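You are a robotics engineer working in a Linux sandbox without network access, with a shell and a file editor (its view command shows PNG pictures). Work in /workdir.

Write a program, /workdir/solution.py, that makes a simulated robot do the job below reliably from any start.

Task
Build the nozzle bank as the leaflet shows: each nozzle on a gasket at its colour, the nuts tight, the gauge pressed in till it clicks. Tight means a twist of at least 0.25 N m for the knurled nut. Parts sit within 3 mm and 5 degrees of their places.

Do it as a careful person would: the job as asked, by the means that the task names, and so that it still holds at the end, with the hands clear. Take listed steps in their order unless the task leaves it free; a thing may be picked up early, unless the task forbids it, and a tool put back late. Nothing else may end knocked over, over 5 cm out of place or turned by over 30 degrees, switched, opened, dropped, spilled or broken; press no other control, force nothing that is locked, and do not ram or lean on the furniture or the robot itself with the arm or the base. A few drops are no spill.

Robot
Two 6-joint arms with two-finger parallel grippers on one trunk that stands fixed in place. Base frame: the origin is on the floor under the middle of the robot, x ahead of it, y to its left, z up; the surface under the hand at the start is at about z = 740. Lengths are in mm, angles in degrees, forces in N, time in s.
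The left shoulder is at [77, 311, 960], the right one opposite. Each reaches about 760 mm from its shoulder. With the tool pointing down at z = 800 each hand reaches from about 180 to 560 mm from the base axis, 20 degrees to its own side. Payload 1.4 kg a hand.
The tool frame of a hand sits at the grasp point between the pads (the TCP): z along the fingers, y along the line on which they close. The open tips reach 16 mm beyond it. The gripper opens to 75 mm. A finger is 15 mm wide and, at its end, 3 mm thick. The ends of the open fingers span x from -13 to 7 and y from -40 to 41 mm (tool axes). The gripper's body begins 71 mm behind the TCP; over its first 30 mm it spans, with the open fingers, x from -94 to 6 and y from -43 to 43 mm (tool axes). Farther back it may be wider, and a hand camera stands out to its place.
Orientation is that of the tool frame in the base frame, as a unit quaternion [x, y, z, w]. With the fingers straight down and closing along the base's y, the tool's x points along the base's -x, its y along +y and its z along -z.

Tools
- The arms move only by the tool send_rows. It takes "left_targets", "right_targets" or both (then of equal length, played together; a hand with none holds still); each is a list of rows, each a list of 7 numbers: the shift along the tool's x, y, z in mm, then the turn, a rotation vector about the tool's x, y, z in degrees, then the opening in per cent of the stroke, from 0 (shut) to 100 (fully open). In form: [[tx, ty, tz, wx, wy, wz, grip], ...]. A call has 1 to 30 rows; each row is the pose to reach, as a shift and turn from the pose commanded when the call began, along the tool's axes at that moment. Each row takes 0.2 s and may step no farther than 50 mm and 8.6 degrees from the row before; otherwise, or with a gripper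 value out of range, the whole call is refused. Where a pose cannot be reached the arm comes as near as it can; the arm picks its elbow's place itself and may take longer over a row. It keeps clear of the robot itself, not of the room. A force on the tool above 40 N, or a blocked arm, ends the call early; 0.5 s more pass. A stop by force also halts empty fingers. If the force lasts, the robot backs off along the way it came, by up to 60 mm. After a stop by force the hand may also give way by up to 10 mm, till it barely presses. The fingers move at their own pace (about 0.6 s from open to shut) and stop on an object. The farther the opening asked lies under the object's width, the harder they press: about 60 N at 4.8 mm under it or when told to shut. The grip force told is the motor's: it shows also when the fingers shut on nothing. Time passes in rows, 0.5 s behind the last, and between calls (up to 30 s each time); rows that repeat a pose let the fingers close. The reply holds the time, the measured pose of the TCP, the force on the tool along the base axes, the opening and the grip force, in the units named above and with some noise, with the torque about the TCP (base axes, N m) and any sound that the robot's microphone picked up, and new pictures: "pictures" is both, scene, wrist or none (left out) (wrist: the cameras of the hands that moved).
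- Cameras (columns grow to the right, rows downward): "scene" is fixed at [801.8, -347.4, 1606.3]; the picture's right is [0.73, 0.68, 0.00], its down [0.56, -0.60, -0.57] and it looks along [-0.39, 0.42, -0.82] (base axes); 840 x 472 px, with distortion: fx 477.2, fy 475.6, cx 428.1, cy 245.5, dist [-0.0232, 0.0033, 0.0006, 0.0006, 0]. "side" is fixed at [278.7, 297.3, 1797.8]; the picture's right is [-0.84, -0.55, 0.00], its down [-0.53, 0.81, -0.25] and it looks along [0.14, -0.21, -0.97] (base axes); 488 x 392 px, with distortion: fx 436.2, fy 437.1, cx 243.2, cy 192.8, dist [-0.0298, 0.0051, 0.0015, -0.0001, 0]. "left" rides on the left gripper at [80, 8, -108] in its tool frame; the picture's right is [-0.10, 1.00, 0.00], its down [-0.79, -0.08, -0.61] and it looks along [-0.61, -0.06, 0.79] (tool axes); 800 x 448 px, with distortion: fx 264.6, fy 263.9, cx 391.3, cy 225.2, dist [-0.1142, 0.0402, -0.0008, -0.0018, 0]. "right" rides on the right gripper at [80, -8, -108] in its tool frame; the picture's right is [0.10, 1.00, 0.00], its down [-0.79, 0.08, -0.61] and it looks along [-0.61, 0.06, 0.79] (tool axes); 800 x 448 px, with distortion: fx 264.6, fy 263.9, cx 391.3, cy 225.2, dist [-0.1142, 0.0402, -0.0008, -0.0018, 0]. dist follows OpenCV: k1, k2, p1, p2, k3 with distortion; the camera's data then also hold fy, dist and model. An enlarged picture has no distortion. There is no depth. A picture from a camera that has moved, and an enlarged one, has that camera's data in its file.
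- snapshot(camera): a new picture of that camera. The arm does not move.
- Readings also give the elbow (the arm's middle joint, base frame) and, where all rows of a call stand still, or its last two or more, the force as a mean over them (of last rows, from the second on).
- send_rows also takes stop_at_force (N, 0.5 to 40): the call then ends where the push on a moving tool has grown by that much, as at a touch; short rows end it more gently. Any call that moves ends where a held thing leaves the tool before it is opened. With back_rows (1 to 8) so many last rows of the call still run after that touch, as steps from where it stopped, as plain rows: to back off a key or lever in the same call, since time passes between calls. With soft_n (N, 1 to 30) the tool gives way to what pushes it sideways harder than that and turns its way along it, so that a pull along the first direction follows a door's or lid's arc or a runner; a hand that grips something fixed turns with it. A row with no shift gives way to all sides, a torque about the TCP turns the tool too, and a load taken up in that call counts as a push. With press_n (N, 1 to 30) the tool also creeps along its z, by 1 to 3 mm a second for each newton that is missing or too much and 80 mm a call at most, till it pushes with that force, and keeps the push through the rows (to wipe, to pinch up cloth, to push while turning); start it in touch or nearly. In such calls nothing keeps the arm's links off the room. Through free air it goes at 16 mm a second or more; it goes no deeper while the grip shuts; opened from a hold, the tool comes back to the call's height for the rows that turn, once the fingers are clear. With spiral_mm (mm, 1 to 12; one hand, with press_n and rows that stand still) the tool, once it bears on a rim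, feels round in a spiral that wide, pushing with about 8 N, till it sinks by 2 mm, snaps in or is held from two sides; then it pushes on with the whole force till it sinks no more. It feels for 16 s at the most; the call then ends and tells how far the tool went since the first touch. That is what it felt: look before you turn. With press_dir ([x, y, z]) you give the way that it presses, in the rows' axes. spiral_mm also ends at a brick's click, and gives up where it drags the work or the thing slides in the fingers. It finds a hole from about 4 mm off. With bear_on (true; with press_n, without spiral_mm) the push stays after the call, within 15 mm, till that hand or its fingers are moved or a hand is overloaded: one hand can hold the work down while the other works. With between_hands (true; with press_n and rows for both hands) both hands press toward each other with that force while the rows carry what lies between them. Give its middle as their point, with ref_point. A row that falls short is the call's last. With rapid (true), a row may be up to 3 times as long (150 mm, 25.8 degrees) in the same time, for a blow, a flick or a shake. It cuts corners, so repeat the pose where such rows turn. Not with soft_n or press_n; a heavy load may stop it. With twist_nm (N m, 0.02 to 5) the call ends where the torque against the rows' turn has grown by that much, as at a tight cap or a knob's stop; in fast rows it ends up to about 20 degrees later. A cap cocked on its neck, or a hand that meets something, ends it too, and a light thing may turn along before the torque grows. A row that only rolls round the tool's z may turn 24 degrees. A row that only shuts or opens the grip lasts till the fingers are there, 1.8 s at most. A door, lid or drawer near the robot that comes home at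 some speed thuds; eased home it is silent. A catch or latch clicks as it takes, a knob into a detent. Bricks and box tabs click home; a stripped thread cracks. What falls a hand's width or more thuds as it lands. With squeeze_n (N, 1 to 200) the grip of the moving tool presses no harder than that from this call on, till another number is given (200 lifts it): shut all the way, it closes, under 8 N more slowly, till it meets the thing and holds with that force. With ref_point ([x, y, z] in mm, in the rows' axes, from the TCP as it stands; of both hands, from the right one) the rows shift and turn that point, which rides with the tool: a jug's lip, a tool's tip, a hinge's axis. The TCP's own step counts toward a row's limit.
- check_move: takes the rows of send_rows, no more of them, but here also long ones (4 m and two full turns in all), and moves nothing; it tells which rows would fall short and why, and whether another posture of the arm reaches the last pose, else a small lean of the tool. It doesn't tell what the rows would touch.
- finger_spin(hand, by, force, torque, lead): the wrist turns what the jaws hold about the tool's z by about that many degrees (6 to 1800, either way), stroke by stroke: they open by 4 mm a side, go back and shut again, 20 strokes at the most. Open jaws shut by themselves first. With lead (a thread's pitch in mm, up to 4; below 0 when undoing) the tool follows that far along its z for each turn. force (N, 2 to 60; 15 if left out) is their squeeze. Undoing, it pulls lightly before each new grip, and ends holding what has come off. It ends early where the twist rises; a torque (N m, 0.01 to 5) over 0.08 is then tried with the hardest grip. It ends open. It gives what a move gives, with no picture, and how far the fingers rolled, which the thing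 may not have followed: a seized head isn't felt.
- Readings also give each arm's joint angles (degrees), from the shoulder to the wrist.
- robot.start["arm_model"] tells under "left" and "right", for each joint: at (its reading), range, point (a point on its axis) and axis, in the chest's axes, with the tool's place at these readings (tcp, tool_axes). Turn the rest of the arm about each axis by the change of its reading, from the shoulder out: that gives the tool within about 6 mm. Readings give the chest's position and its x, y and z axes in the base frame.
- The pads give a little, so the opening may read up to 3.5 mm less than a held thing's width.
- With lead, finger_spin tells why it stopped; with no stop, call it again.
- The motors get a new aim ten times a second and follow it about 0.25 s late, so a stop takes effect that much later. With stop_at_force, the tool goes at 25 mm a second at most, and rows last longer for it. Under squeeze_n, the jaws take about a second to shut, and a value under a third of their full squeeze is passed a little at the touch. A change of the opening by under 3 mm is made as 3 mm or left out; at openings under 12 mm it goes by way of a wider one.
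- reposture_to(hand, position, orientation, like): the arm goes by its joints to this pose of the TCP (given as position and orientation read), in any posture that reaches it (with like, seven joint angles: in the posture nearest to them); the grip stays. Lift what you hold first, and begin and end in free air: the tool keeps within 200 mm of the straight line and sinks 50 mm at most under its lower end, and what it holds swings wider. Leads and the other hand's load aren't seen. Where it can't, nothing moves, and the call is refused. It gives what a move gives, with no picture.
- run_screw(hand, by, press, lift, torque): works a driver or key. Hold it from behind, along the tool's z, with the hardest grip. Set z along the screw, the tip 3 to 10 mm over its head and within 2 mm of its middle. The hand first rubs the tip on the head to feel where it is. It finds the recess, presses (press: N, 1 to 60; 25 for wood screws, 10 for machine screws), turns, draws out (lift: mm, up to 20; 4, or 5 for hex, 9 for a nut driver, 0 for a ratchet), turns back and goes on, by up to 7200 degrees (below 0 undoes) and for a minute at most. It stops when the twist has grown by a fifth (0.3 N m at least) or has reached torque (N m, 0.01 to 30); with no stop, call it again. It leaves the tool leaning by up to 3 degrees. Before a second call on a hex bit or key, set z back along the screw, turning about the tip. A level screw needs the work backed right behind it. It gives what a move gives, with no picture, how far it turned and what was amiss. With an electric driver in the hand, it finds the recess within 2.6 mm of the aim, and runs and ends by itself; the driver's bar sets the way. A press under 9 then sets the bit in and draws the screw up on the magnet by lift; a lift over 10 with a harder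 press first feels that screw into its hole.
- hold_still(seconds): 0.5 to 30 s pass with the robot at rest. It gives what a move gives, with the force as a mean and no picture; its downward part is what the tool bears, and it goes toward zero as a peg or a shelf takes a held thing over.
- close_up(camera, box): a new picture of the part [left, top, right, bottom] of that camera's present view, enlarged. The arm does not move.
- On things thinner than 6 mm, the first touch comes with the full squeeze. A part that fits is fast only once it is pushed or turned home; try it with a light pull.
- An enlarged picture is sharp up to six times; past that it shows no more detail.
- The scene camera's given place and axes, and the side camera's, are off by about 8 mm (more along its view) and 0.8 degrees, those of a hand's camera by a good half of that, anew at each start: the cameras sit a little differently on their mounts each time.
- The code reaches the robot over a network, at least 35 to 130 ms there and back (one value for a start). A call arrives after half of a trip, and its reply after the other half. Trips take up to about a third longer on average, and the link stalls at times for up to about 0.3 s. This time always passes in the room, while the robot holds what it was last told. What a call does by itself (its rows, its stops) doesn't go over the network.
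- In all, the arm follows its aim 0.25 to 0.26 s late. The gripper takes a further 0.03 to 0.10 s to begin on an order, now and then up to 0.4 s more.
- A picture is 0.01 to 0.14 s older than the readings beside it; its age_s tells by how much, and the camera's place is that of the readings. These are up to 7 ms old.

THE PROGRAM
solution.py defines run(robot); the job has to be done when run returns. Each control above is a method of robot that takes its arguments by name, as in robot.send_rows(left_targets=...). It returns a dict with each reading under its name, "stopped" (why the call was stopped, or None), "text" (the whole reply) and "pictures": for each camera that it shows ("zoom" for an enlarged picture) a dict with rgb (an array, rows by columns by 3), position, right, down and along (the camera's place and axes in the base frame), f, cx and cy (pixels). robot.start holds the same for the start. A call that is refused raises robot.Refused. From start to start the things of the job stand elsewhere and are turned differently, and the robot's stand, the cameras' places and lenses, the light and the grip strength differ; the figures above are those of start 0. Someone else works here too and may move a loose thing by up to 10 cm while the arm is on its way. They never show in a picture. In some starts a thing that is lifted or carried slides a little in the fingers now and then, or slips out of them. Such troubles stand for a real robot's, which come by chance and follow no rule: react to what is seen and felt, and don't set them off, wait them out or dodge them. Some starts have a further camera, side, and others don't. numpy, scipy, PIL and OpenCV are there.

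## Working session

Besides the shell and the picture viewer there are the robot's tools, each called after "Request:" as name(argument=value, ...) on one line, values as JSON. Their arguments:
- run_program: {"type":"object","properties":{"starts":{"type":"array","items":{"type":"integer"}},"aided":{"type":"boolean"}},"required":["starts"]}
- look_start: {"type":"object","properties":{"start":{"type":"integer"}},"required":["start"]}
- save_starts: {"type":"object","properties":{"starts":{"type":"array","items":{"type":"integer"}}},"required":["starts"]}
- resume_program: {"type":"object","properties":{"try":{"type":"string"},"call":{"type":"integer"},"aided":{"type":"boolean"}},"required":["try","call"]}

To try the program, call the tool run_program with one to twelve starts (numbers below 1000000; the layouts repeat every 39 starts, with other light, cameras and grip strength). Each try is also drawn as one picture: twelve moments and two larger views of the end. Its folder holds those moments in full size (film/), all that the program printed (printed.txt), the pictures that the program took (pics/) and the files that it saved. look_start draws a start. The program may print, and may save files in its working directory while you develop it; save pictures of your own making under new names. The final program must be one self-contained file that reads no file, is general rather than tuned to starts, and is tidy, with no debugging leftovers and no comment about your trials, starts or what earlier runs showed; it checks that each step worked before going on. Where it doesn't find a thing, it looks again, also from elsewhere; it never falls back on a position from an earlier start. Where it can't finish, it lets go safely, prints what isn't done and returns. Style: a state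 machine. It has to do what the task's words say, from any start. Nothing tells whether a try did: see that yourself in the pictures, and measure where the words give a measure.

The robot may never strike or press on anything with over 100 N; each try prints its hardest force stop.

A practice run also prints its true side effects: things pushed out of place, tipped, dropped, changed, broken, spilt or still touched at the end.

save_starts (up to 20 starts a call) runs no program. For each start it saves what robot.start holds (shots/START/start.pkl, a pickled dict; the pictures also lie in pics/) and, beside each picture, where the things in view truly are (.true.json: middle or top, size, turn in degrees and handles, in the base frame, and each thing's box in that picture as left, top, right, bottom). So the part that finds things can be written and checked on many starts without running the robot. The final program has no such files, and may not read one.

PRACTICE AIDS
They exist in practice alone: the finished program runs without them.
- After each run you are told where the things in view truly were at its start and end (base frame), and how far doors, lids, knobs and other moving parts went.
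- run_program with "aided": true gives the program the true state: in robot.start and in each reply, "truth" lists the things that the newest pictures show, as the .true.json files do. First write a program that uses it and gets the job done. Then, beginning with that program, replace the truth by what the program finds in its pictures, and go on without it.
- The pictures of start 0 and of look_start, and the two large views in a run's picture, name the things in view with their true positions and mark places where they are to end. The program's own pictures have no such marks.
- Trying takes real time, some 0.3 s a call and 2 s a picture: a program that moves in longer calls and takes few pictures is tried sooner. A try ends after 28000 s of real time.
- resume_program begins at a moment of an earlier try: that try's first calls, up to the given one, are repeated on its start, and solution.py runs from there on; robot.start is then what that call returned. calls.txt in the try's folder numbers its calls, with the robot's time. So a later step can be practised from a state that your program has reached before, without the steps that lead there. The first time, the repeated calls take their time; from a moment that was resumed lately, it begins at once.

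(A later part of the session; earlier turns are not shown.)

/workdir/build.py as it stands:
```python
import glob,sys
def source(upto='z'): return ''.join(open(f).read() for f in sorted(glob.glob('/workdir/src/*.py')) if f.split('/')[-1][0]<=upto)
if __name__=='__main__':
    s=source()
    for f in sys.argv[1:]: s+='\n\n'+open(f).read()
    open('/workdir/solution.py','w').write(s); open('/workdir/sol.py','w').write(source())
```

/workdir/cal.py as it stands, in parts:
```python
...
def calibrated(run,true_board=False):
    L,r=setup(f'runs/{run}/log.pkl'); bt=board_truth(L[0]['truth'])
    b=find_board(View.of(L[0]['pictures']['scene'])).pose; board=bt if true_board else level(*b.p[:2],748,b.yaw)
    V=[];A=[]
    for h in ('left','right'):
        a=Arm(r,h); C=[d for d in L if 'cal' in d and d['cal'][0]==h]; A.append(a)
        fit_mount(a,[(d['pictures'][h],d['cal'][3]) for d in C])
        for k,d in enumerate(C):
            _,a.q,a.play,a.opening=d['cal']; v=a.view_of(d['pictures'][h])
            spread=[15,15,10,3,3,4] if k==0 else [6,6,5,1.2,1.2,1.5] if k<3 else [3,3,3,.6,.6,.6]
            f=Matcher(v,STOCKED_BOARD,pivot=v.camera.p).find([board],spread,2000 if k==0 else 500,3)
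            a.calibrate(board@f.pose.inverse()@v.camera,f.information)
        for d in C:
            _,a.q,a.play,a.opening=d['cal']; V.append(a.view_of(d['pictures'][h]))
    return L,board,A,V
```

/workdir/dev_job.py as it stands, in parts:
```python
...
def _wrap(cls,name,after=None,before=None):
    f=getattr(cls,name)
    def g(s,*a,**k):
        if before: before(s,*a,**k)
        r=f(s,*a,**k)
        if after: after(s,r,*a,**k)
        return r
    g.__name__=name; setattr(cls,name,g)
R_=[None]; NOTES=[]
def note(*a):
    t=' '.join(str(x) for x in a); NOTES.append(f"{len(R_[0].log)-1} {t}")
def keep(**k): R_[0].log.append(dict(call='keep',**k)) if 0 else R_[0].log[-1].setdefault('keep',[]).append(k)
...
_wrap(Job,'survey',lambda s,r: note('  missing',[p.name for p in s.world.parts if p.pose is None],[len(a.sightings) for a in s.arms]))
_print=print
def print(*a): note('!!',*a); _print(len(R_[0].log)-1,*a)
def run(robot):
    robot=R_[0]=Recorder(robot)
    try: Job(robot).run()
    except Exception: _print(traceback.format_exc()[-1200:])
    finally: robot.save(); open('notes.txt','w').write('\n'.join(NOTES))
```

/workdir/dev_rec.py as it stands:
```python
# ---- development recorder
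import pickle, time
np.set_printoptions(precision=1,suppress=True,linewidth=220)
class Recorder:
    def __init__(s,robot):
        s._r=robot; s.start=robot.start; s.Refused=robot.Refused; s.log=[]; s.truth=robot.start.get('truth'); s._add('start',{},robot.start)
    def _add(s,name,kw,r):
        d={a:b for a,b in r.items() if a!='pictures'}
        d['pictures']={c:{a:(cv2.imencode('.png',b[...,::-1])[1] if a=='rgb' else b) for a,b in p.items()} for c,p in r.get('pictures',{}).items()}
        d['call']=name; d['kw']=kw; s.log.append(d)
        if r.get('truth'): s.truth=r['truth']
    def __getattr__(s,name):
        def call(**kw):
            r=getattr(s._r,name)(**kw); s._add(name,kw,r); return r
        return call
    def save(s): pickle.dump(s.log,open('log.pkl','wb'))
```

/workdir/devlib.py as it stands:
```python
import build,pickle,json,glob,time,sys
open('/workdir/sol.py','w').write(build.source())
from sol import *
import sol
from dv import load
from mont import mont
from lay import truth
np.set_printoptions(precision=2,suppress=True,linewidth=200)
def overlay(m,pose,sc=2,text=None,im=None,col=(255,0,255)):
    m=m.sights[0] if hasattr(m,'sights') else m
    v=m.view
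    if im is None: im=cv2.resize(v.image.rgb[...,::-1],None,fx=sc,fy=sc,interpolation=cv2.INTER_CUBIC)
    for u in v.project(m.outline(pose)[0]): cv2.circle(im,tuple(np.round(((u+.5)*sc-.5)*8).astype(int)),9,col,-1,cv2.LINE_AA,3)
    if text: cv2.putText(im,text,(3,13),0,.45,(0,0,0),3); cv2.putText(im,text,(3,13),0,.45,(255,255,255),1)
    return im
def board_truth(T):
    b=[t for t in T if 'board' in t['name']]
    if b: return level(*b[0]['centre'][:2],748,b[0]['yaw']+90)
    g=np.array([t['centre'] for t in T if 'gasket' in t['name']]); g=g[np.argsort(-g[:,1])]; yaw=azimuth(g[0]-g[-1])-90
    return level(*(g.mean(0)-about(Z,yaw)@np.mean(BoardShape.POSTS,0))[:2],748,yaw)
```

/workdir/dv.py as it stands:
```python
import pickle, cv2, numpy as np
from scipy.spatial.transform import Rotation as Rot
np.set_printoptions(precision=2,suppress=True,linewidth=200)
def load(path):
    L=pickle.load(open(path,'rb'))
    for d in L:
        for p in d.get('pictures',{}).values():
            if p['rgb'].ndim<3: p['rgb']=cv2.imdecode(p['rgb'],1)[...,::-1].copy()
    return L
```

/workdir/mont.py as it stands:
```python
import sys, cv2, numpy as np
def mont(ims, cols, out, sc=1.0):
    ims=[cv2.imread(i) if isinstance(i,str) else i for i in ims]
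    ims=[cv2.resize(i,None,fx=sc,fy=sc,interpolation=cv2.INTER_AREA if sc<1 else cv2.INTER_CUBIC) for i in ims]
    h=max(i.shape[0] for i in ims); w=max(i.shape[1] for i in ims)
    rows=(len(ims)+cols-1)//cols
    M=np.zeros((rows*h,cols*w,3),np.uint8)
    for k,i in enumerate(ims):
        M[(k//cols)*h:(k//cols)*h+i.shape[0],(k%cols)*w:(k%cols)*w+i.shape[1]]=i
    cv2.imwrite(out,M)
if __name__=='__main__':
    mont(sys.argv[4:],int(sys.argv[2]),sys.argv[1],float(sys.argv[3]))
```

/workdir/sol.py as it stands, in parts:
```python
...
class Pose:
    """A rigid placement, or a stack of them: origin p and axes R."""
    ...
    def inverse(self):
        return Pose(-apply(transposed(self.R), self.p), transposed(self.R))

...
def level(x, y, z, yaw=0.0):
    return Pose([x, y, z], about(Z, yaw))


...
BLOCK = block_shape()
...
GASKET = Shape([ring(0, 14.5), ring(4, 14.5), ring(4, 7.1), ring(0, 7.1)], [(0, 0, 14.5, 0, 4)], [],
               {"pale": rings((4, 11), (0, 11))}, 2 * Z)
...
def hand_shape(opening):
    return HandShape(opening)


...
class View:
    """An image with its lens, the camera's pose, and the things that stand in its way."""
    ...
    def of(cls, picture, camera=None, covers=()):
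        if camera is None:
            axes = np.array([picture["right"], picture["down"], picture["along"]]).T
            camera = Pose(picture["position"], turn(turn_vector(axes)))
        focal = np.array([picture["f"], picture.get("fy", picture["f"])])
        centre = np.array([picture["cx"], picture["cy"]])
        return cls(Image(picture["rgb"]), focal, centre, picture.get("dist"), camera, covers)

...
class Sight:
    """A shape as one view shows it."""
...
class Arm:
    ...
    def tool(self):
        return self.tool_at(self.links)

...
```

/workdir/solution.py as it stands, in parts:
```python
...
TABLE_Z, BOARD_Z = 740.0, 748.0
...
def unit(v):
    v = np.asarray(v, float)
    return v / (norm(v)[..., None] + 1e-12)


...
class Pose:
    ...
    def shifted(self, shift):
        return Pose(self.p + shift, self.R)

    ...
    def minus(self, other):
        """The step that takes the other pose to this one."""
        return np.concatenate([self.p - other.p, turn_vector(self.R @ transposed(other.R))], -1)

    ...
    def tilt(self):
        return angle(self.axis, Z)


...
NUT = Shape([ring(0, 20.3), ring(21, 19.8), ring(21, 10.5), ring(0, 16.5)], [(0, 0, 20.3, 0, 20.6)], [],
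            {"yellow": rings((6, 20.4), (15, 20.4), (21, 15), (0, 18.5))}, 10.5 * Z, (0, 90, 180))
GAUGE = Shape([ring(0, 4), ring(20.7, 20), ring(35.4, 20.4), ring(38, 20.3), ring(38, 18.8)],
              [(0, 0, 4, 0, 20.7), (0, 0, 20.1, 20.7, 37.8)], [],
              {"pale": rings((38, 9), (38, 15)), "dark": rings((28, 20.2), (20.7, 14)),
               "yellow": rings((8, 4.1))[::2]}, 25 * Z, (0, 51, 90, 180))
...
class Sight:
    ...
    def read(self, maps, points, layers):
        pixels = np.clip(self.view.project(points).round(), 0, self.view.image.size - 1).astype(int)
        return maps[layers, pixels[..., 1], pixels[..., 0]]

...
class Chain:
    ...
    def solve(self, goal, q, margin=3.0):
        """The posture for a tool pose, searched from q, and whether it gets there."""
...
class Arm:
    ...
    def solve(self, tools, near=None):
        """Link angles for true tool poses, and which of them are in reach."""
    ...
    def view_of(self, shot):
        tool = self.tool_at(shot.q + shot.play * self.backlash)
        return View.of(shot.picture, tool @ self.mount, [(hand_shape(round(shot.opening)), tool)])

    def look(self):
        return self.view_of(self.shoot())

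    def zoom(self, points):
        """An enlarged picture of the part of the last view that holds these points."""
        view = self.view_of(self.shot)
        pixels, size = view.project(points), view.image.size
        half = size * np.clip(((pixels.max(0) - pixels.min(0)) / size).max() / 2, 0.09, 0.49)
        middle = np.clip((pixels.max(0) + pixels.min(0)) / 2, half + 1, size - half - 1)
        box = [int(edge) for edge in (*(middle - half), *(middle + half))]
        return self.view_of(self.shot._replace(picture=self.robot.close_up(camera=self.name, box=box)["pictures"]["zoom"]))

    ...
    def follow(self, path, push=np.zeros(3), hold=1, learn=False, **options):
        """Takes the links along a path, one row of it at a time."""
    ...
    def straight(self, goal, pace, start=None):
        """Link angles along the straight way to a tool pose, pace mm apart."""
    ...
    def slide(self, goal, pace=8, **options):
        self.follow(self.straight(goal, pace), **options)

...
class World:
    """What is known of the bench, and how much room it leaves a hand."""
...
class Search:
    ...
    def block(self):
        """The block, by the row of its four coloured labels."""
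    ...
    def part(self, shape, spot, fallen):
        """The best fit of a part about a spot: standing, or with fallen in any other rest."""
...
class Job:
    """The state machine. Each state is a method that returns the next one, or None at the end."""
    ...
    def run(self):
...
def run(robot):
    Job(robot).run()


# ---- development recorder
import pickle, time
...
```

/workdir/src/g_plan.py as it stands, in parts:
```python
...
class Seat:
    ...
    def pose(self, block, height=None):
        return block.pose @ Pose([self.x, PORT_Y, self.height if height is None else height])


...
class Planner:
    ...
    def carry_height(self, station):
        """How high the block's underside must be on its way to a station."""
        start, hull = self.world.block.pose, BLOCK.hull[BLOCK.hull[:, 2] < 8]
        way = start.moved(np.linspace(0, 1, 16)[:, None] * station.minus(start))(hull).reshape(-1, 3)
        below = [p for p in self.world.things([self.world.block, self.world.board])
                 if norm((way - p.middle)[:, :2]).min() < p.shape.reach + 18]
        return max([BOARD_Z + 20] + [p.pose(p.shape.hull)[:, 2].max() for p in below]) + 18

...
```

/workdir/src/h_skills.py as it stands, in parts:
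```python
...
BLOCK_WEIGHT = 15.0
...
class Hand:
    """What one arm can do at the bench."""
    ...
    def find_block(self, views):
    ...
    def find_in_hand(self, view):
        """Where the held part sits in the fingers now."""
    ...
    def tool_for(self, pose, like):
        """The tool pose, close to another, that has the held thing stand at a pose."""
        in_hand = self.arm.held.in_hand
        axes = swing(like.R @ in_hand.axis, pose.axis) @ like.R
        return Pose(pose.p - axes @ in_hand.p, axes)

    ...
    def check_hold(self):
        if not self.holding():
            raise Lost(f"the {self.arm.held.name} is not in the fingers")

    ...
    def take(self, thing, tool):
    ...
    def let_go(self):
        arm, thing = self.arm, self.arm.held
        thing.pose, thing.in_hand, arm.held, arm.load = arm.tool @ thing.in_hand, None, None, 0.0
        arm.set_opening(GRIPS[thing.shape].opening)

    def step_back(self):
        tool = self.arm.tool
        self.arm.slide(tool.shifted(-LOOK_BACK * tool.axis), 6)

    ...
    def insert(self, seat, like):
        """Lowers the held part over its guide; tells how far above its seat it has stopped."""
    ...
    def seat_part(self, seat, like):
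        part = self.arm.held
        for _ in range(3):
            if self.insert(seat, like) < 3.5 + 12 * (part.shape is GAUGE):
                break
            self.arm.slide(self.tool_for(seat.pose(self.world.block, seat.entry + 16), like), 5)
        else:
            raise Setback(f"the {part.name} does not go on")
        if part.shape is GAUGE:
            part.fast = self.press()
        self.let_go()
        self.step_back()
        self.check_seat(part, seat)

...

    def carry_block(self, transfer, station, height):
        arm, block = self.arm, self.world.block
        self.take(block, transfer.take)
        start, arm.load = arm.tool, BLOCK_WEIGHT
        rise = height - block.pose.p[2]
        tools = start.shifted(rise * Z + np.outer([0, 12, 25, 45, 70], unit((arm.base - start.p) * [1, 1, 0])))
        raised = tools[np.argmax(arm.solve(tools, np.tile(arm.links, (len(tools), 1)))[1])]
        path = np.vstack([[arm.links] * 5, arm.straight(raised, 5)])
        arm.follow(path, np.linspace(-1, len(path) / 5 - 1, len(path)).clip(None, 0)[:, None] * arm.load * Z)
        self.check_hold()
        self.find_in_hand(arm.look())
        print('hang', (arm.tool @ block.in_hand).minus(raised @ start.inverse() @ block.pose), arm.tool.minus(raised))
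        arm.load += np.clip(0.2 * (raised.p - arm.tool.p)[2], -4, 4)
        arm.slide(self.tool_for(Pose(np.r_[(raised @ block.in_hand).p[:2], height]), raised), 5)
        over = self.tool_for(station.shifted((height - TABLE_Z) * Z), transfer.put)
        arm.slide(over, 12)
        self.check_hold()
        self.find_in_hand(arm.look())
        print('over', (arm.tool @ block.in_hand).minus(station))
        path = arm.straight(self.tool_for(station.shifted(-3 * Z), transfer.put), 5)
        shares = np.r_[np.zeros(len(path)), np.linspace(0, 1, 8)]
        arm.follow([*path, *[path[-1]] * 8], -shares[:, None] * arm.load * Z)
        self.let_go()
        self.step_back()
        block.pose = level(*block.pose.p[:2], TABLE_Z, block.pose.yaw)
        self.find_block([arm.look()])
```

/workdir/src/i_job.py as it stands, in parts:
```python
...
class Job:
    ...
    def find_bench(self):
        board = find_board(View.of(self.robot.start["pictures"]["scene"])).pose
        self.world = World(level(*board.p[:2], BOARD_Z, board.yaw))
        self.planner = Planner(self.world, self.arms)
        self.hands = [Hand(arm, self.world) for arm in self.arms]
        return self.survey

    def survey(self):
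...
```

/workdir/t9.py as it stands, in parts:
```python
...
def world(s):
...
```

View /workdir/v/a.png

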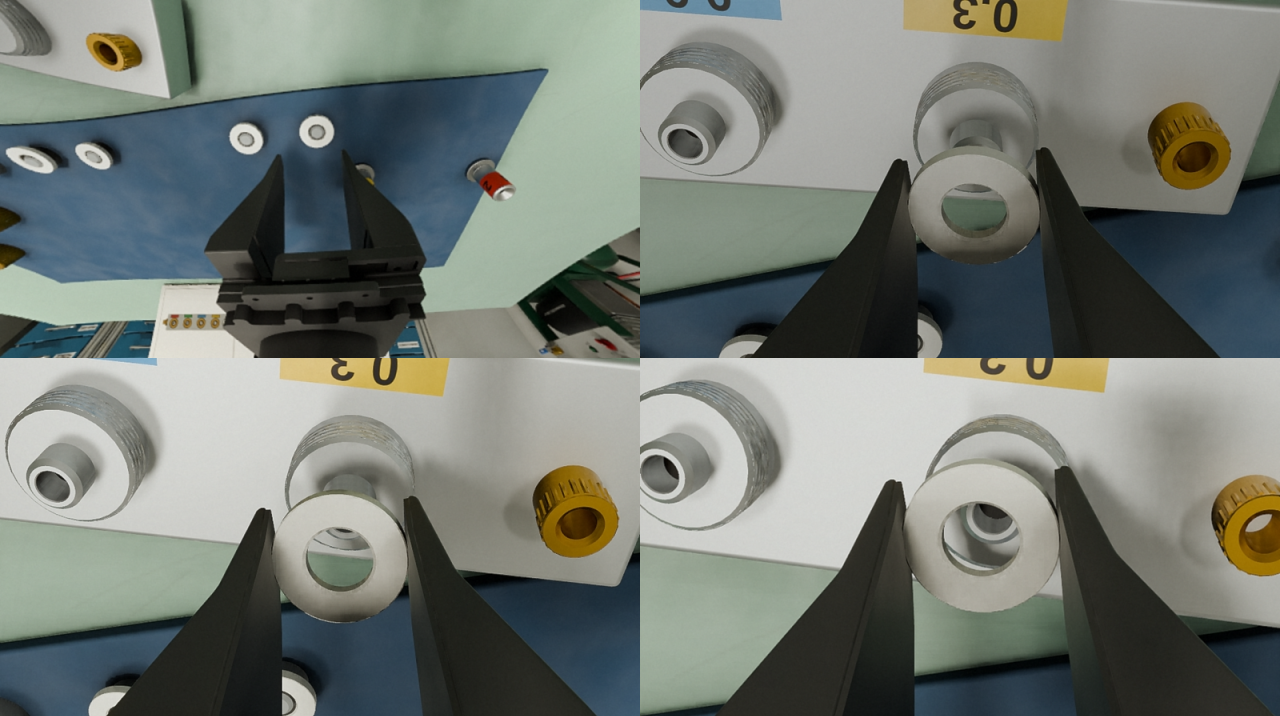

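```bash
cd /workdir; cat > t10.py <<'E'
from devlib import *
L=load('runs/015_start0/log.pkl')
ims=[]
for k in (104,114,123):
    d=L[k]; p=list(d['pictures'].values())[0]; im=p['rgb'][...,::-1].copy()
    g,b=d['keep']; mount=Pose(*g['whole']); cam=Pose(*b['whole']); tool=cam@mount.inverse()
    G=tool@Pose(*g['pose']); B=Pose(*b['pose'])
    T={t['name']:t for t in d['truth'][::-1]}; tb=T['manifold block']; TB=level(*tb['centre'][:2],740,tb['yaw'])@Pose([-11,0,0])
    print(k,(B.inverse()@G).p,G.tilt,'truth',TB.inverse()(T['white gasket']['centre'])-[0,0,2],T['white gasket']['tilt'],'tool',tool.tilt)
    v=View.of(p,cam); im=overlay(Sight(v,BLOCK),B,1); im=overlay(Sight(v,GASKET),G,1,im=im,col=(0,255,0)); im=overlay(Sight(v,hand_shape(28.5)),tool,1,im=im,col=(0,255,255)); ims.append(im)
mont(ims[:2],1,'v/a.png',1.3)
E
python3 t10.py
```

```text
104 [-83.7   11.94  83.01] 7.199202098455009 truth [-82.27   2.29  79.  ] 5 tool 175.9136401167033
114 [-83.93  10.59  80.25] 17.917122729721196 truth [-82.91   1.03  77.  ] 12 tool 175.51693387729597
123 [-83.19  11.34  75.73] 2.5323996763393124 truth [-82.27   2.29  74.  ] 2 tool 166.62018809296083
```

View /workdir/v/a.png

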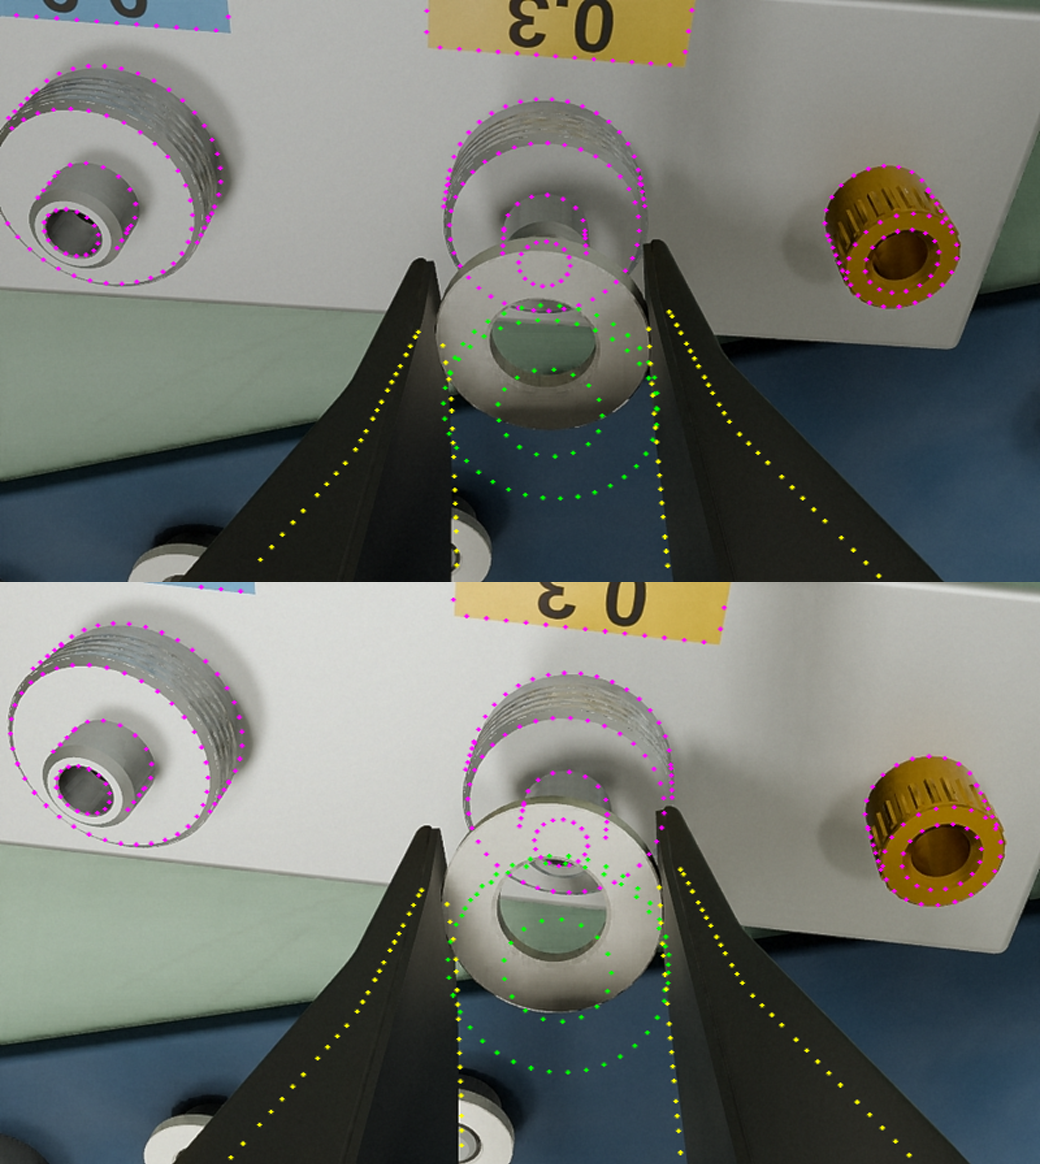

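```bash
cd /workdir; cat > replay.py <<'E'
"""replay(run, hook): runs that try's own solution.py against its log"""
import pickle,cv2,types,numpy as np,os,sys
from dv import load
class Stop(BaseException): pass
class Fake:
    class Refused(Exception): pass
    def __init__(s,L,upto,each): s.L=L; s.start=L[0]; s.k=0; s.upto=upto; s.each=each
    def __getattr__(s,name):
        def call(**kw):
            if s.each: s.each(s.k)
            if s.k>=s.upto or s.k+1>=len(s.L): raise Stop()
            s.k+=1; d=s.L[s.k]; assert d['call']==name,(s.k,name,d['call'])
            if 'refused' in d: raise s.Refused(d['refused'])
            return d
        return call
def module(run):
    src=open(f'{run}/solution.py').read().split('# ---- development recorder')[0]
    M=types.ModuleType('rsol'); sys.modules['rsol']=M; exec(compile(src,'rsol','exec'),M.__dict__); return M
def replay(run,upto,each=None,M=None):
    M=M or module(run); L=load(f'{run}/log.pkl'); R=Fake(L,upto,None); job=M.Job(R)
    if each: R.each=lambda k: each(k,job,M,L)
    try: job.run()
    except Stop: pass
    return job,M,L
E
cat > t10.py <<'E'
from devlib import *
from replay import *
ims=[]
def each(k,job,M,L):
    arm=job.arms[0]
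    if k in range(101,131) and arm.held:
        G=arm.tool@arm.held.in_hand; B=job.world.block.pose; s=''
        if L[k].get('pictures'):
            T={t['name']:t for t in L[k]['truth'][::-1]}; tb=T['manifold block']; TB=level(*tb['centre'][:2],740,tb['yaw'])@Pose([-11,0,0])
            s=('truth',TB.inverse()(T['white gasket']['centre'])-[0,0,2],T['white gasket']['tilt'])
        print(k,(B.inverse()@G).p,G.tilt.round(1),'tips',B.inverse()(arm.tool([[0,0,16]]))[0],s)
        if L[k]['call']=='close_up':
            v=arm.view_of(arm.shot._replace(picture=L[k]['pictures']['zoom']))
            im=overlay(Sight(v,BLOCK),B,1); im=overlay(Sight(v,GASKET),G,1,im=im,col=(0,255,0)); im=overlay(Sight(v,hand_shape(round(arm.opening,1))),arm.tool,1,im=im,col=(0,255,255)); ims.append(im)
t=time.time(); replay('runs/015_start0',131,each); print(time.time()-t)
mont([i[60:400,200:600] for i in ims[:2]],2,'v/a.png',1.5)
E
python3 t10.py
```

```text
hang [-1.8   0.74  3.16  0.36 -0.35 -0.04] [-1.45  1.06  3.2   0.35  0.16  0.1 ]
Setback: the block does not sit in the fingers as it should
101 [-272.8    43.16   36.77] 0.5 tips [-272.34   41.58   32.83] 
102 [-81.74   3.21  77.48] 0.7 tips [-81.5    1.67  73.51] 
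103 [-81.74   3.21  77.39] 0.7 tips [-81.5    1.66  73.41] ('truth', array([-82.27,   2.29,  79.  ]), 5)
104 [-82.07   4.39  77.42] 4.8 tips [-81.26   1.17  73.25] ('truth', array([-82.27,   2.29,  79.  ]), 5)
105 [-82.04   3.51  62.86] 0.5 tips [-80.9    0.23  58.82] 
106 [-81.58   5.68  66.25] 0.9 tips [-80.4    2.43  62.19] 
107 [-81.63   3.89  62.12] 0.4 tips [-80.48   0.6   58.09] 
108 [-81.94   2.97  56.35] 0.4 tips [-80.79  -0.32  52.31] 
109 [-82.56   4.76  56.9 ] 0.7 tips [-81.42   1.49  52.85] 
110 [-82.36   5.    56.84] 1.0 tips [-81.23   1.75  52.77] 
111 [-82.63   3.12  74.47] 0.7 tips [-81.49  -0.14  70.42] 
112 [-82.36   4.14  75.55] 0.7 tips [-81.21   0.88  71.49] 
113 [-82.42   3.94  75.46] 0.7 tips [-81.27   0.67  71.4 ] ('truth', array([-82.91,   1.03,  77.  ]), 12)
114 [-82.31   4.19  75.75] 14.9 tips [-81.02   0.73  71.32] ('truth', array([-82.91,   1.03,  77.  ]), 12)
115 [-83.     5.03  62.58] 0.5 tips [-81.53   0.6   59.2 ] 
116 [-82.67   4.76  63.59] 0.5 tips [-81.18   0.32  60.21] 
117 [-82.12   3.88  57.63] 0.5 tips [-80.64  -0.56  54.25] 
118 [-81.84   4.68  58.52] 0.8 tips [-80.37   0.26  55.11] 
119 [-80.76   4.75  58.14] 0.6 tips [-79.28   0.32  54.74] 
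120 [-81.36   3.93  73.98] 0.2 tips [-79.89  -0.53  70.62] 
121 [-81.55   3.91  73.63] 0.3 tips [-80.09  -0.55  70.26] 
122 [-81.55   3.91  73.63] 0.3 tips [-80.09  -0.55  70.26] ('truth', array([-82.27,   2.29,  74.  ]), 2)
123 [-81.49   4.    72.99] 1.1 tips [-80.14  -0.32  69.39] ('truth', array([-82.27,   2.29,  74.  ]), 2)
124 [-83.4    2.65  62.42] 0.3 tips [-82.09  -1.64  58.79] 
125 [-81.68   6.62  64.32] 0.5 tips [-80.37   2.37  60.63] 
126 [-81.99   2.58  63.92] 0.1 tips [-80.7   -1.7   60.26] 
127 [-82.72   4.08  63.55] 0.4 tips [-81.43  -0.19  59.87] 
128 [-81.86   4.26  56.55] 0.3 tips [-80.56  -0.    52.88] 
129 [-82.03   4.76  57.48] 0.6 tips [-80.74   0.52  53.79] 
130 [-81.31   4.91  57.55] 0.6 tips [-80.03   0.65  53.86] 
Setback: the gasket does not go on
65.24388599395752
```

View /workdir/v/a.png

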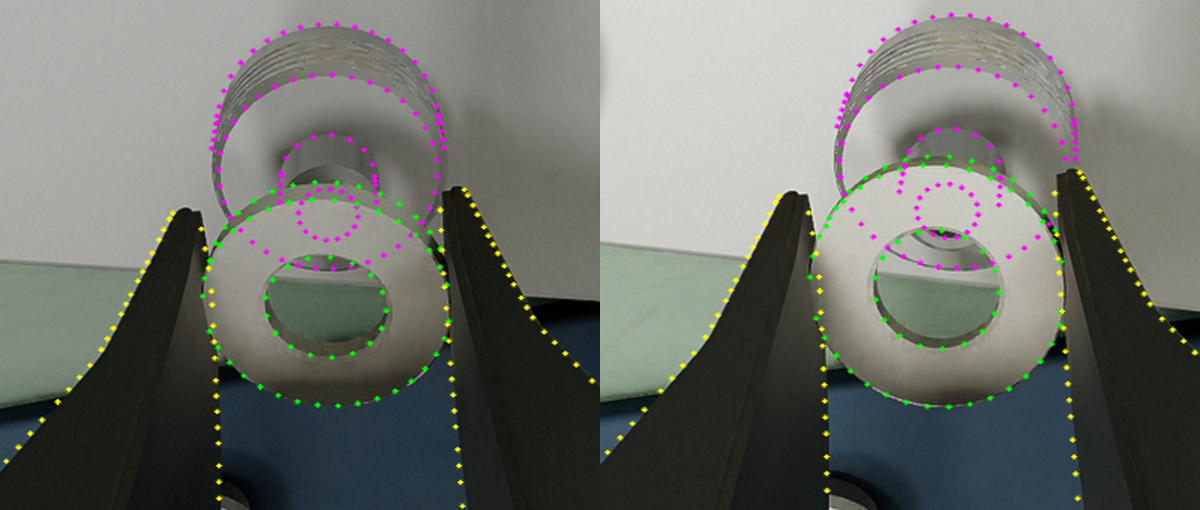

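```bash
cd /workdir; python3 - <<'E'
import re
p='src/h_skills.py'; s=open(p).read()
a=s.index('    def carry_block(')
s=s[:a]+'''    def carry_block(self, transfer, station, height):
        arm, block = self.arm, self.world.block
        self.take(block, transfer.take)
        start, arm.load = arm.tool, BLOCK_WEIGHT
        rise = height - block.pose.p[2]
        tools = start.shifted(rise * Z + np.outer([0, 12, 25, 45, 70], unit((arm.base - start.p) * [1, 1, 0])))
        raised = tools[np.argmax(arm.solve(tools, np.tile(arm.links, (len(tools), 1)))[1])]
        path = np.vstack([[arm.links] * 5, arm.straight(raised, 5)])
        arm.follow(path, np.linspace(-1, len(path) / 5 - 1, len(path)).clip(None, 0)[:, None] * arm.load * Z)
        self.check_hold()
        self.find_in_hand(arm.look())
        print('hang', (arm.tool @ block.in_hand).minus(raised @ start.inverse() @ block.pose), arm.tool.minus(raised))
        arm.load += np.clip(0.2 * (raised.p - arm.tool.p)[2], 0, 4)
        over = self.tool_for(station.shifted((height - TABLE_Z) * Z), transfer.put)
        arm.slide(over, 10)
        self.check_hold()
        self.find_in_hand(arm.look())
        print('over', (arm.tool @ block.in_hand).minus(station))
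        path = arm.straight(self.tool_for(station.shifted(-3 * Z), transfer.put), 5)
        shares = np.r_[np.zeros(len(path)), np.linspace(0, 1, 8)]
        arm.follow([*path, *[path[-1]] * 8], -shares[:, None] * arm.load * Z)
        self.let_go()
        self.step_back()
        block.pose = level(*block.pose.p[:2], TABLE_Z, block.pose.yaw)
        self.find_block([arm.look()])
'''
s=s.replace("if self.insert(seat, like) < 3.5 + 12 * (part.shape is GAUGE):","if self.insert(seat, like) < seat.entry - seat.height - seat.spare - 1.5 - 17 * (part.shape is NUT):")
open(p,'w').write(s)
p='src/g_plan.py'; s=open(p).read()
s=s.replace("[:, 2].max() for p in below]) + 18","[:, 2].max() for p in below]) + 30")
open(p,'w').write(s)
p='dev_job.py'; s=open(p).read()
s=s.replace("_print=print","""ARMF=('mount','errors','sightings','friction','trim','play','grip','load','q','aim','opening')
def _pk(v): return ('P',np.array(v.p),np.array(v.R)) if isinstance(v,Pose) else v
def _un(v): return Pose(v[1],v[2]) if isinstance(v,tuple) and len(v)==3 and isinstance(v[0],str) else v
def _things(w): return [w.board,w.block,*w.fixtures,*w.parts]
def _save(job):
    st=dict(start={k:ST0[0][k] for k in ('arm_model','chest position')},arms=[{f:_pk(getattr(a,f)) for f in ARMF} for a in job.arms],
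            things=[{k:_pk(v) for k,v in vars(t).items() if k!='shape'} for t in _things(job.world)],parked=[h.parked for h in job.hands])
    pickle.dump(st,open(f'state_{len(R_[0].log)-1+K0[0]}.pkl','wb'))
_wrap(Job,'choose',None,_save)
ST0=[None]; K0=[0]
def _resume(robot):
    st=pickle.loads(RESUME[1]); K0[0]=RESUME[0]; robot.start={**robot.start,**st['start']}; ST0[0]=robot.start
    job=Job(robot)
    for a,d in zip(job.arms,st['arms']):
        for f,v in d.items(): setattr(a,f,_un(v))
    def begin():
        job.set_up(_un(st['things'][0]['pose']))
        for t,d in zip(_things(job.world),st['things']):
            for f,v in d.items(): setattr(t,f,_un(v))
        for h,p in zip(job.hands,st['parked']): h.parked=p
        job.hand=job.hands[0]
        return job.choose
    job.find_bench=begin
    return job
_print=print""")
s=s.replace('NOTES.append(f"{len(R_[0].log)-1} {t}")','NOTES.append(f"{len(R_[0].log)-1+K0[0]} {t}")').replace("_print(len(R_[0].log)-1,*a)","_print(len(R_[0].log)-1+K0[0],*a)")
s=s.replace("    try: Job(robot).run()","    ST0[0]=robot.start\n    try: (_resume(robot) if 'RESUME' in globals() else Job(robot)).run()")
open(p,'w').write(s)
p='src/i_job.py'; s=open(p).read()
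s=s.replace("""        self.world = World(level(*board.p[:2], BOARD_Z, board.yaw))
        self.planner = Planner(self.world, self.arms)
        self.hands = [Hand(arm, self.world) for arm in self.arms]
        return self.survey
""","""        self.set_up(level(*board.p[:2], BOARD_Z, board.yaw))
        return self.survey

    def set_up(self, board):
        self.world = World(board)
        self.planner = Planner(self.world, self.arms)
        self.hands = [Hand(arm, self.world) for arm in self.arms]
""")
open(p,'w').write(s)
p='dev_rec.py'; s=open(p).read()
s=s.replace("            r=getattr(s._r,name)(**kw); s._add(name,kw,r); return r","""            try: r=getattr(s._r,name)(**kw)
            except s.Refused as e: s.log.append(dict(call=name,kw=kw,refused=str(e))); raise
            s._add(name,kw,r); return r""")
open(p,'w').write(s)
E
cat > mk.sh <<'E'
#!/bin/bash
# mk.sh            dev build
# mk.sh RUN CALL   dev build that resumes
cd /workdir; python3 build.py dev_rec.py dev_job.py
if [ -n "$1" ]; then python3 -c "
import glob,base64
f=glob.glob('runs/$1*/state_$2.pkl')[0]
open('solution.py','a').write('\nimport base64\nRESUME=($2,base64.b64decode(%r))\n'%base64.b64encode(open(f,'rb').read()))"; fi
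python3 -c "import ast;ast.parse(open('/workdir/solution.py').read())"
E
chmod +x mk.sh; ./mk.sh
```

```text
(no output)
```

Request:
run_program(starts=[0], aided=true)

```text
start 0: the program ran to its end; ended at 738 s after 365 calls; force stops 1, the hardest at 40 N; side effects: none; picture: runs/016_start0/film.png
truly, at the start (base frame, mm): manifold block middle [567.0, 34.0, 778.0], turned -104.0 degrees; white gasket middle [450.0, 223.0, 759.0], turned -90.0 degrees; yellow nozzle middle [507.0, 263.0, 769.0], turned 171.0 degrees; white gasket middle [450.0, 161.0, 759.0], turned -90.0 degrees; blue nozzle middle [351.0, 421.0, 761.0], turned 52.0 degrees; white gasket middle [450.0, 2.0, 759.0], turned -90.0 degrees; green nozzle middle [291.0, 188.0, 761.0], turned 130.0 degrees; white gasket middle [450.0, -60.0, 759.0], turned -90.0 degrees; red nozzle middle [513.0, 393.0, 769.0], turned 28.0 degrees; knurled nut middle [414.0, -191.0, 758.0], turned 2.0 degrees; knurled nut middle [423.0, -276.0, 758.0], turned 81.0 degrees; knurled nut middle [522.0, -197.0, 758.0], turned -90.0 degrees; knurled nut middle [597.0, -271.0, 758.0], turned 143.0 degrees; vacuum gauge middle [353.0, -153.0, 759.0], turned -28.0 degrees; nozzle bank board middle [568.0, 55.0, 754.0], turned -90.0 degrees
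truly, at the end (base frame, mm): manifold block middle [303.0, -14.0, 770.0], turned -114.0 degrees; white gasket middle [345.0, 70.0, 792.0], turned -104.0 degrees; yellow nozzle middle [345.0, 70.0, 815.0], turned -151.0 degrees; white gasket middle [316.0, 6.0, 792.0], turned -108.0 degrees; blue nozzle middle [317.0, 6.0, 815.0], turned 50.0 degrees; white gasket middle [288.0, -58.0, 792.0], turned -149.0 degrees; green nozzle middle [288.0, -58.0, 815.0], turned 112.0 degrees; white gasket middle [259.0, -122.0, 792.0], turned -9.0 degrees; red nozzle middle [259.0, -121.0, 815.0], turned -93.0 degrees; knurled nut middle [345.0, 70.0, 798.0], turned -45.0 degrees; knurled nut middle [423.0, -276.0, 758.0], turned 81.0 degrees; knurled nut middle [522.0, -197.0, 758.0], turned -90.0 degrees; knurled nut middle [597.0, -271.0, 758.0], turned 143.0 degrees; vacuum gauge middle [353.0, -153.0, 759.0], turned -28.0 degrees; nozzle bank board middle [568.0, 55.0, 754.0], turned -90.0 degrees
48 Setback: the left arm was stopped: stopped in row 19 (left hand): the force on the tool passed its limit at 40 N (the readings are from after the stop); the commanded pose is now the measured one
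99 hang [-2.4  0.1 -5.5  0.2  0.4 -0.1] [-1.6  0.5 -5.4  0.5  0.7  0.1]
101 over [-1.3  2.1 61.7  0.9 -0.1 -0.1]
181 Setback: the fingers did not get round the gasket
310 hang [ -2.9   1.3 -17.7   1.4   1.4  -0.2] [ -1.3   0.5 -17.7   1.3   1.   -0. ]
312 over [  1.3  -0.3 119.3   0.7  -0.1  -0.1]
365 Setback: the nut does not sit right
```

```bash
cd /workdir; ls runs | tail -3; cat runs/016_start0/notes.txt | cut -c1-200 | grep -v 'fit b\|settle' | head -150
```

```text
014_start0
015_start0
016_start0
0 SURVEY 
38   missing [] [9, 9]
38 FETCH_BLOCK 
46   round left block 23 [-0.7  0.7  2.3]
47   shut 31.5 59.7
48 !! Setback: the left arm was stopped: stopped in row 19 (left hand): the force on the tool passed its limit at 40 N (the readings are from after the stop); the commanded pose is now the measured on
48 RECOVER 
51 SURVEY 
88   missing [] [9, 9]
88 FETCH_BLOCK 
96   round left block 16 [-0.5  0.6  0.9]
97   shut 31.5 59.7
99 !! hang [-2.4  0.1 -5.5  0.2  0.4 -0.1] [-1.6  0.5 -5.4  0.5  0.7  0.1]
101 !! over [-1.3  2.1 61.7  0.9 -0.1 -0.1]
105 PICK gasket
107   fit gasket 0.68 1.00 [-0.8 -0.   1.4 -0.4 -2.8 -0. ]
110   round left gasket 0 [-1.6 -0.  -2.9]
111   shut 28.5 6.8
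112 FIT gasket
115   fit gasket 0.68 1.00 [-3.   0.2  0.5 -1.9 -2.1 -0.2]
124   insert yellow 5.7 [0.1 2.5 7.7]
128   fit gasket 0.56 0.93 [-1.   0.9  1.8  1.2  1.7  0. ]
128 PICK gasket
130   fit gasket 0.69 1.00 [ 0.4 -0.3  0.9 -0.7 -2.8  0. ]
135   round left gasket 0 [-1.   2.2  0.2]
136   shut 28.5 6.9
137 FIT gasket
140   fit gasket 0.67 1.00 [-1.7  0.1  0.8  0.3 -2.  -0. ]
147   insert blue 2.4 [ 1.3 -0.2  4.4]
151   fit gasket 0.59 0.93 [-0.9  1.1  1.9  2.8 -0.3 -0. ]
151 PICK gasket
153   fit gasket 0.69 1.00 [-1.1 -1.1  1.5  1.5 -2.   0. ]
156   round left gasket 0 [-0.9 -0.6  2. ]
157   shut 27.8 7.2
158 FIT gasket
161   fit gasket 0.65 1.00 [-2.   0.3  0.2 -4.8 -2.9 -0.3]
169   insert green 2.6 [0.3 0.3 4.6]
173   fit gasket 0.63 0.93 [-1.2  1.3  4.   2.7  0.7  0. ]
173 PICK gasket
176   fit gasket 0.69 1.00 [-0.2 -0.   1.8 -0.4 -2.9 -0. ]
181 !! Setback: the fingers did not get round the gasket
181 RECOVER gasket
183 SURVEY 
221   missing [] [9, 9]
221 PICK gasket
223   fit gasket 0.69 1.00 [-1.   0.5  2.  -0.5 -2.5  0. ]
228   round right gasket 0 [-1.  -0.1 -1.6]
229   shut 28.1 4.7
230 FIT gasket
233   fit gasket 0.54 1.00 [-2.5  0.3 -0.4  3.  -1.9 -0.2]
242   insert red 5.8 [-2.1  0.8  7.7]
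246   fit gasket 0.55 0.93 [-1.  -0.1  1.1  0.   1.5  0. ]
246 PICK yellow nozzle
249   fit yellow 0.57 1.00 [ 2.3  0.8 -0.2 -0.  -1.8 -0. ]
251   round left yellow nozzle 0 [-1.5 -1.   0.8]
252   shut 19.6 17.1
253 FIT yellow nozzle
256   fit yellow 0.55 1.00 [ 0.8  0.  -1.9  0.4 -0.8  0.1]
259   insert yellow 0.4 [ 0.5  0.1 -0.6]
263   fit yellow 0.67 1.00 [ 0.3  1.1  2.4  1.5 -0.8 -0. ]
263 PICK blue nozzle
267   round left blue nozzle 0 [ 0.4 -0.5  0.8]
268   shut 19.6 17.3
269 FIT blue nozzle
281   insert blue 1.5 [-0.5  1.2  0.5]
285 PICK green nozzle
287   fit green 0.62 1.00 [ 1.9 -0.2  0.   0.6 -1.1 -0. ]
290   round left green nozzle 0 [-0.4 -0.1  0.9]
291   shut 19.3 18.9
292 FIT green nozzle
295   fit green 0.50 1.00 [-1.5  0.1 -0.7  0.2 -2.1 -0. ]
297   insert green 1.1 [0.4 0.4 0. ]
301   fit green 0.65 1.00 [ 1.4  0.1  0.9 -0.6 -1.8  0. ]
301 FETCH_BLOCK green nozzle
306   round left block 4 [-1.1  0.6  0. ]
307   shut 31.5 60.7
310 !! hang [ -2.9   1.3 -17.7   1.4   1.4  -0.2] [ -1.3   0.5 -17.7   1.3   1.   -0. ]
312 !! over [  1.3  -0.3 119.3   0.7  -0.1  -0.1]
317 PICK red nozzle
319   fit red 0.53 1.00 [ 2.6 -1.4 -0.1 -0.9 -1.1  0. ]
324   round left red nozzle 0 [ 2.4 -0.5  0.1]
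325   shut 19.8 18.1
326 FIT red nozzle
330   fit red 0.54 1.00 [ 2.3  0.3 -2.8 -0.  -0.9  0.2]
337   insert red 1.4 [-0.1 -0.5  0.4]
341   fit red 0.60 1.00 [-0.5 -0.3  0.5 -0.2  1.6  0. ]
341 PICK nut
345   fit nut 0.60 1.00 [-1.4  0.1  0.9  0.8  1.3 -0. ]
348   round right nut 24 [-1.6  0.6  0.9]
349   shut 40.7 25.2
350 FIT nut
353   fit nut 0.58 1.00 [-1.4  0.5  1.8 -0.6  0.2 -0.1]
361   insert yellow 2.3 [-0.7 -1.6  1.3]
365   fit nut 0.70 0.83 [-0.7  1.8  5.3 -1.2 -2.  -0. ]
365 !! Setback: the nut does not sit right
```

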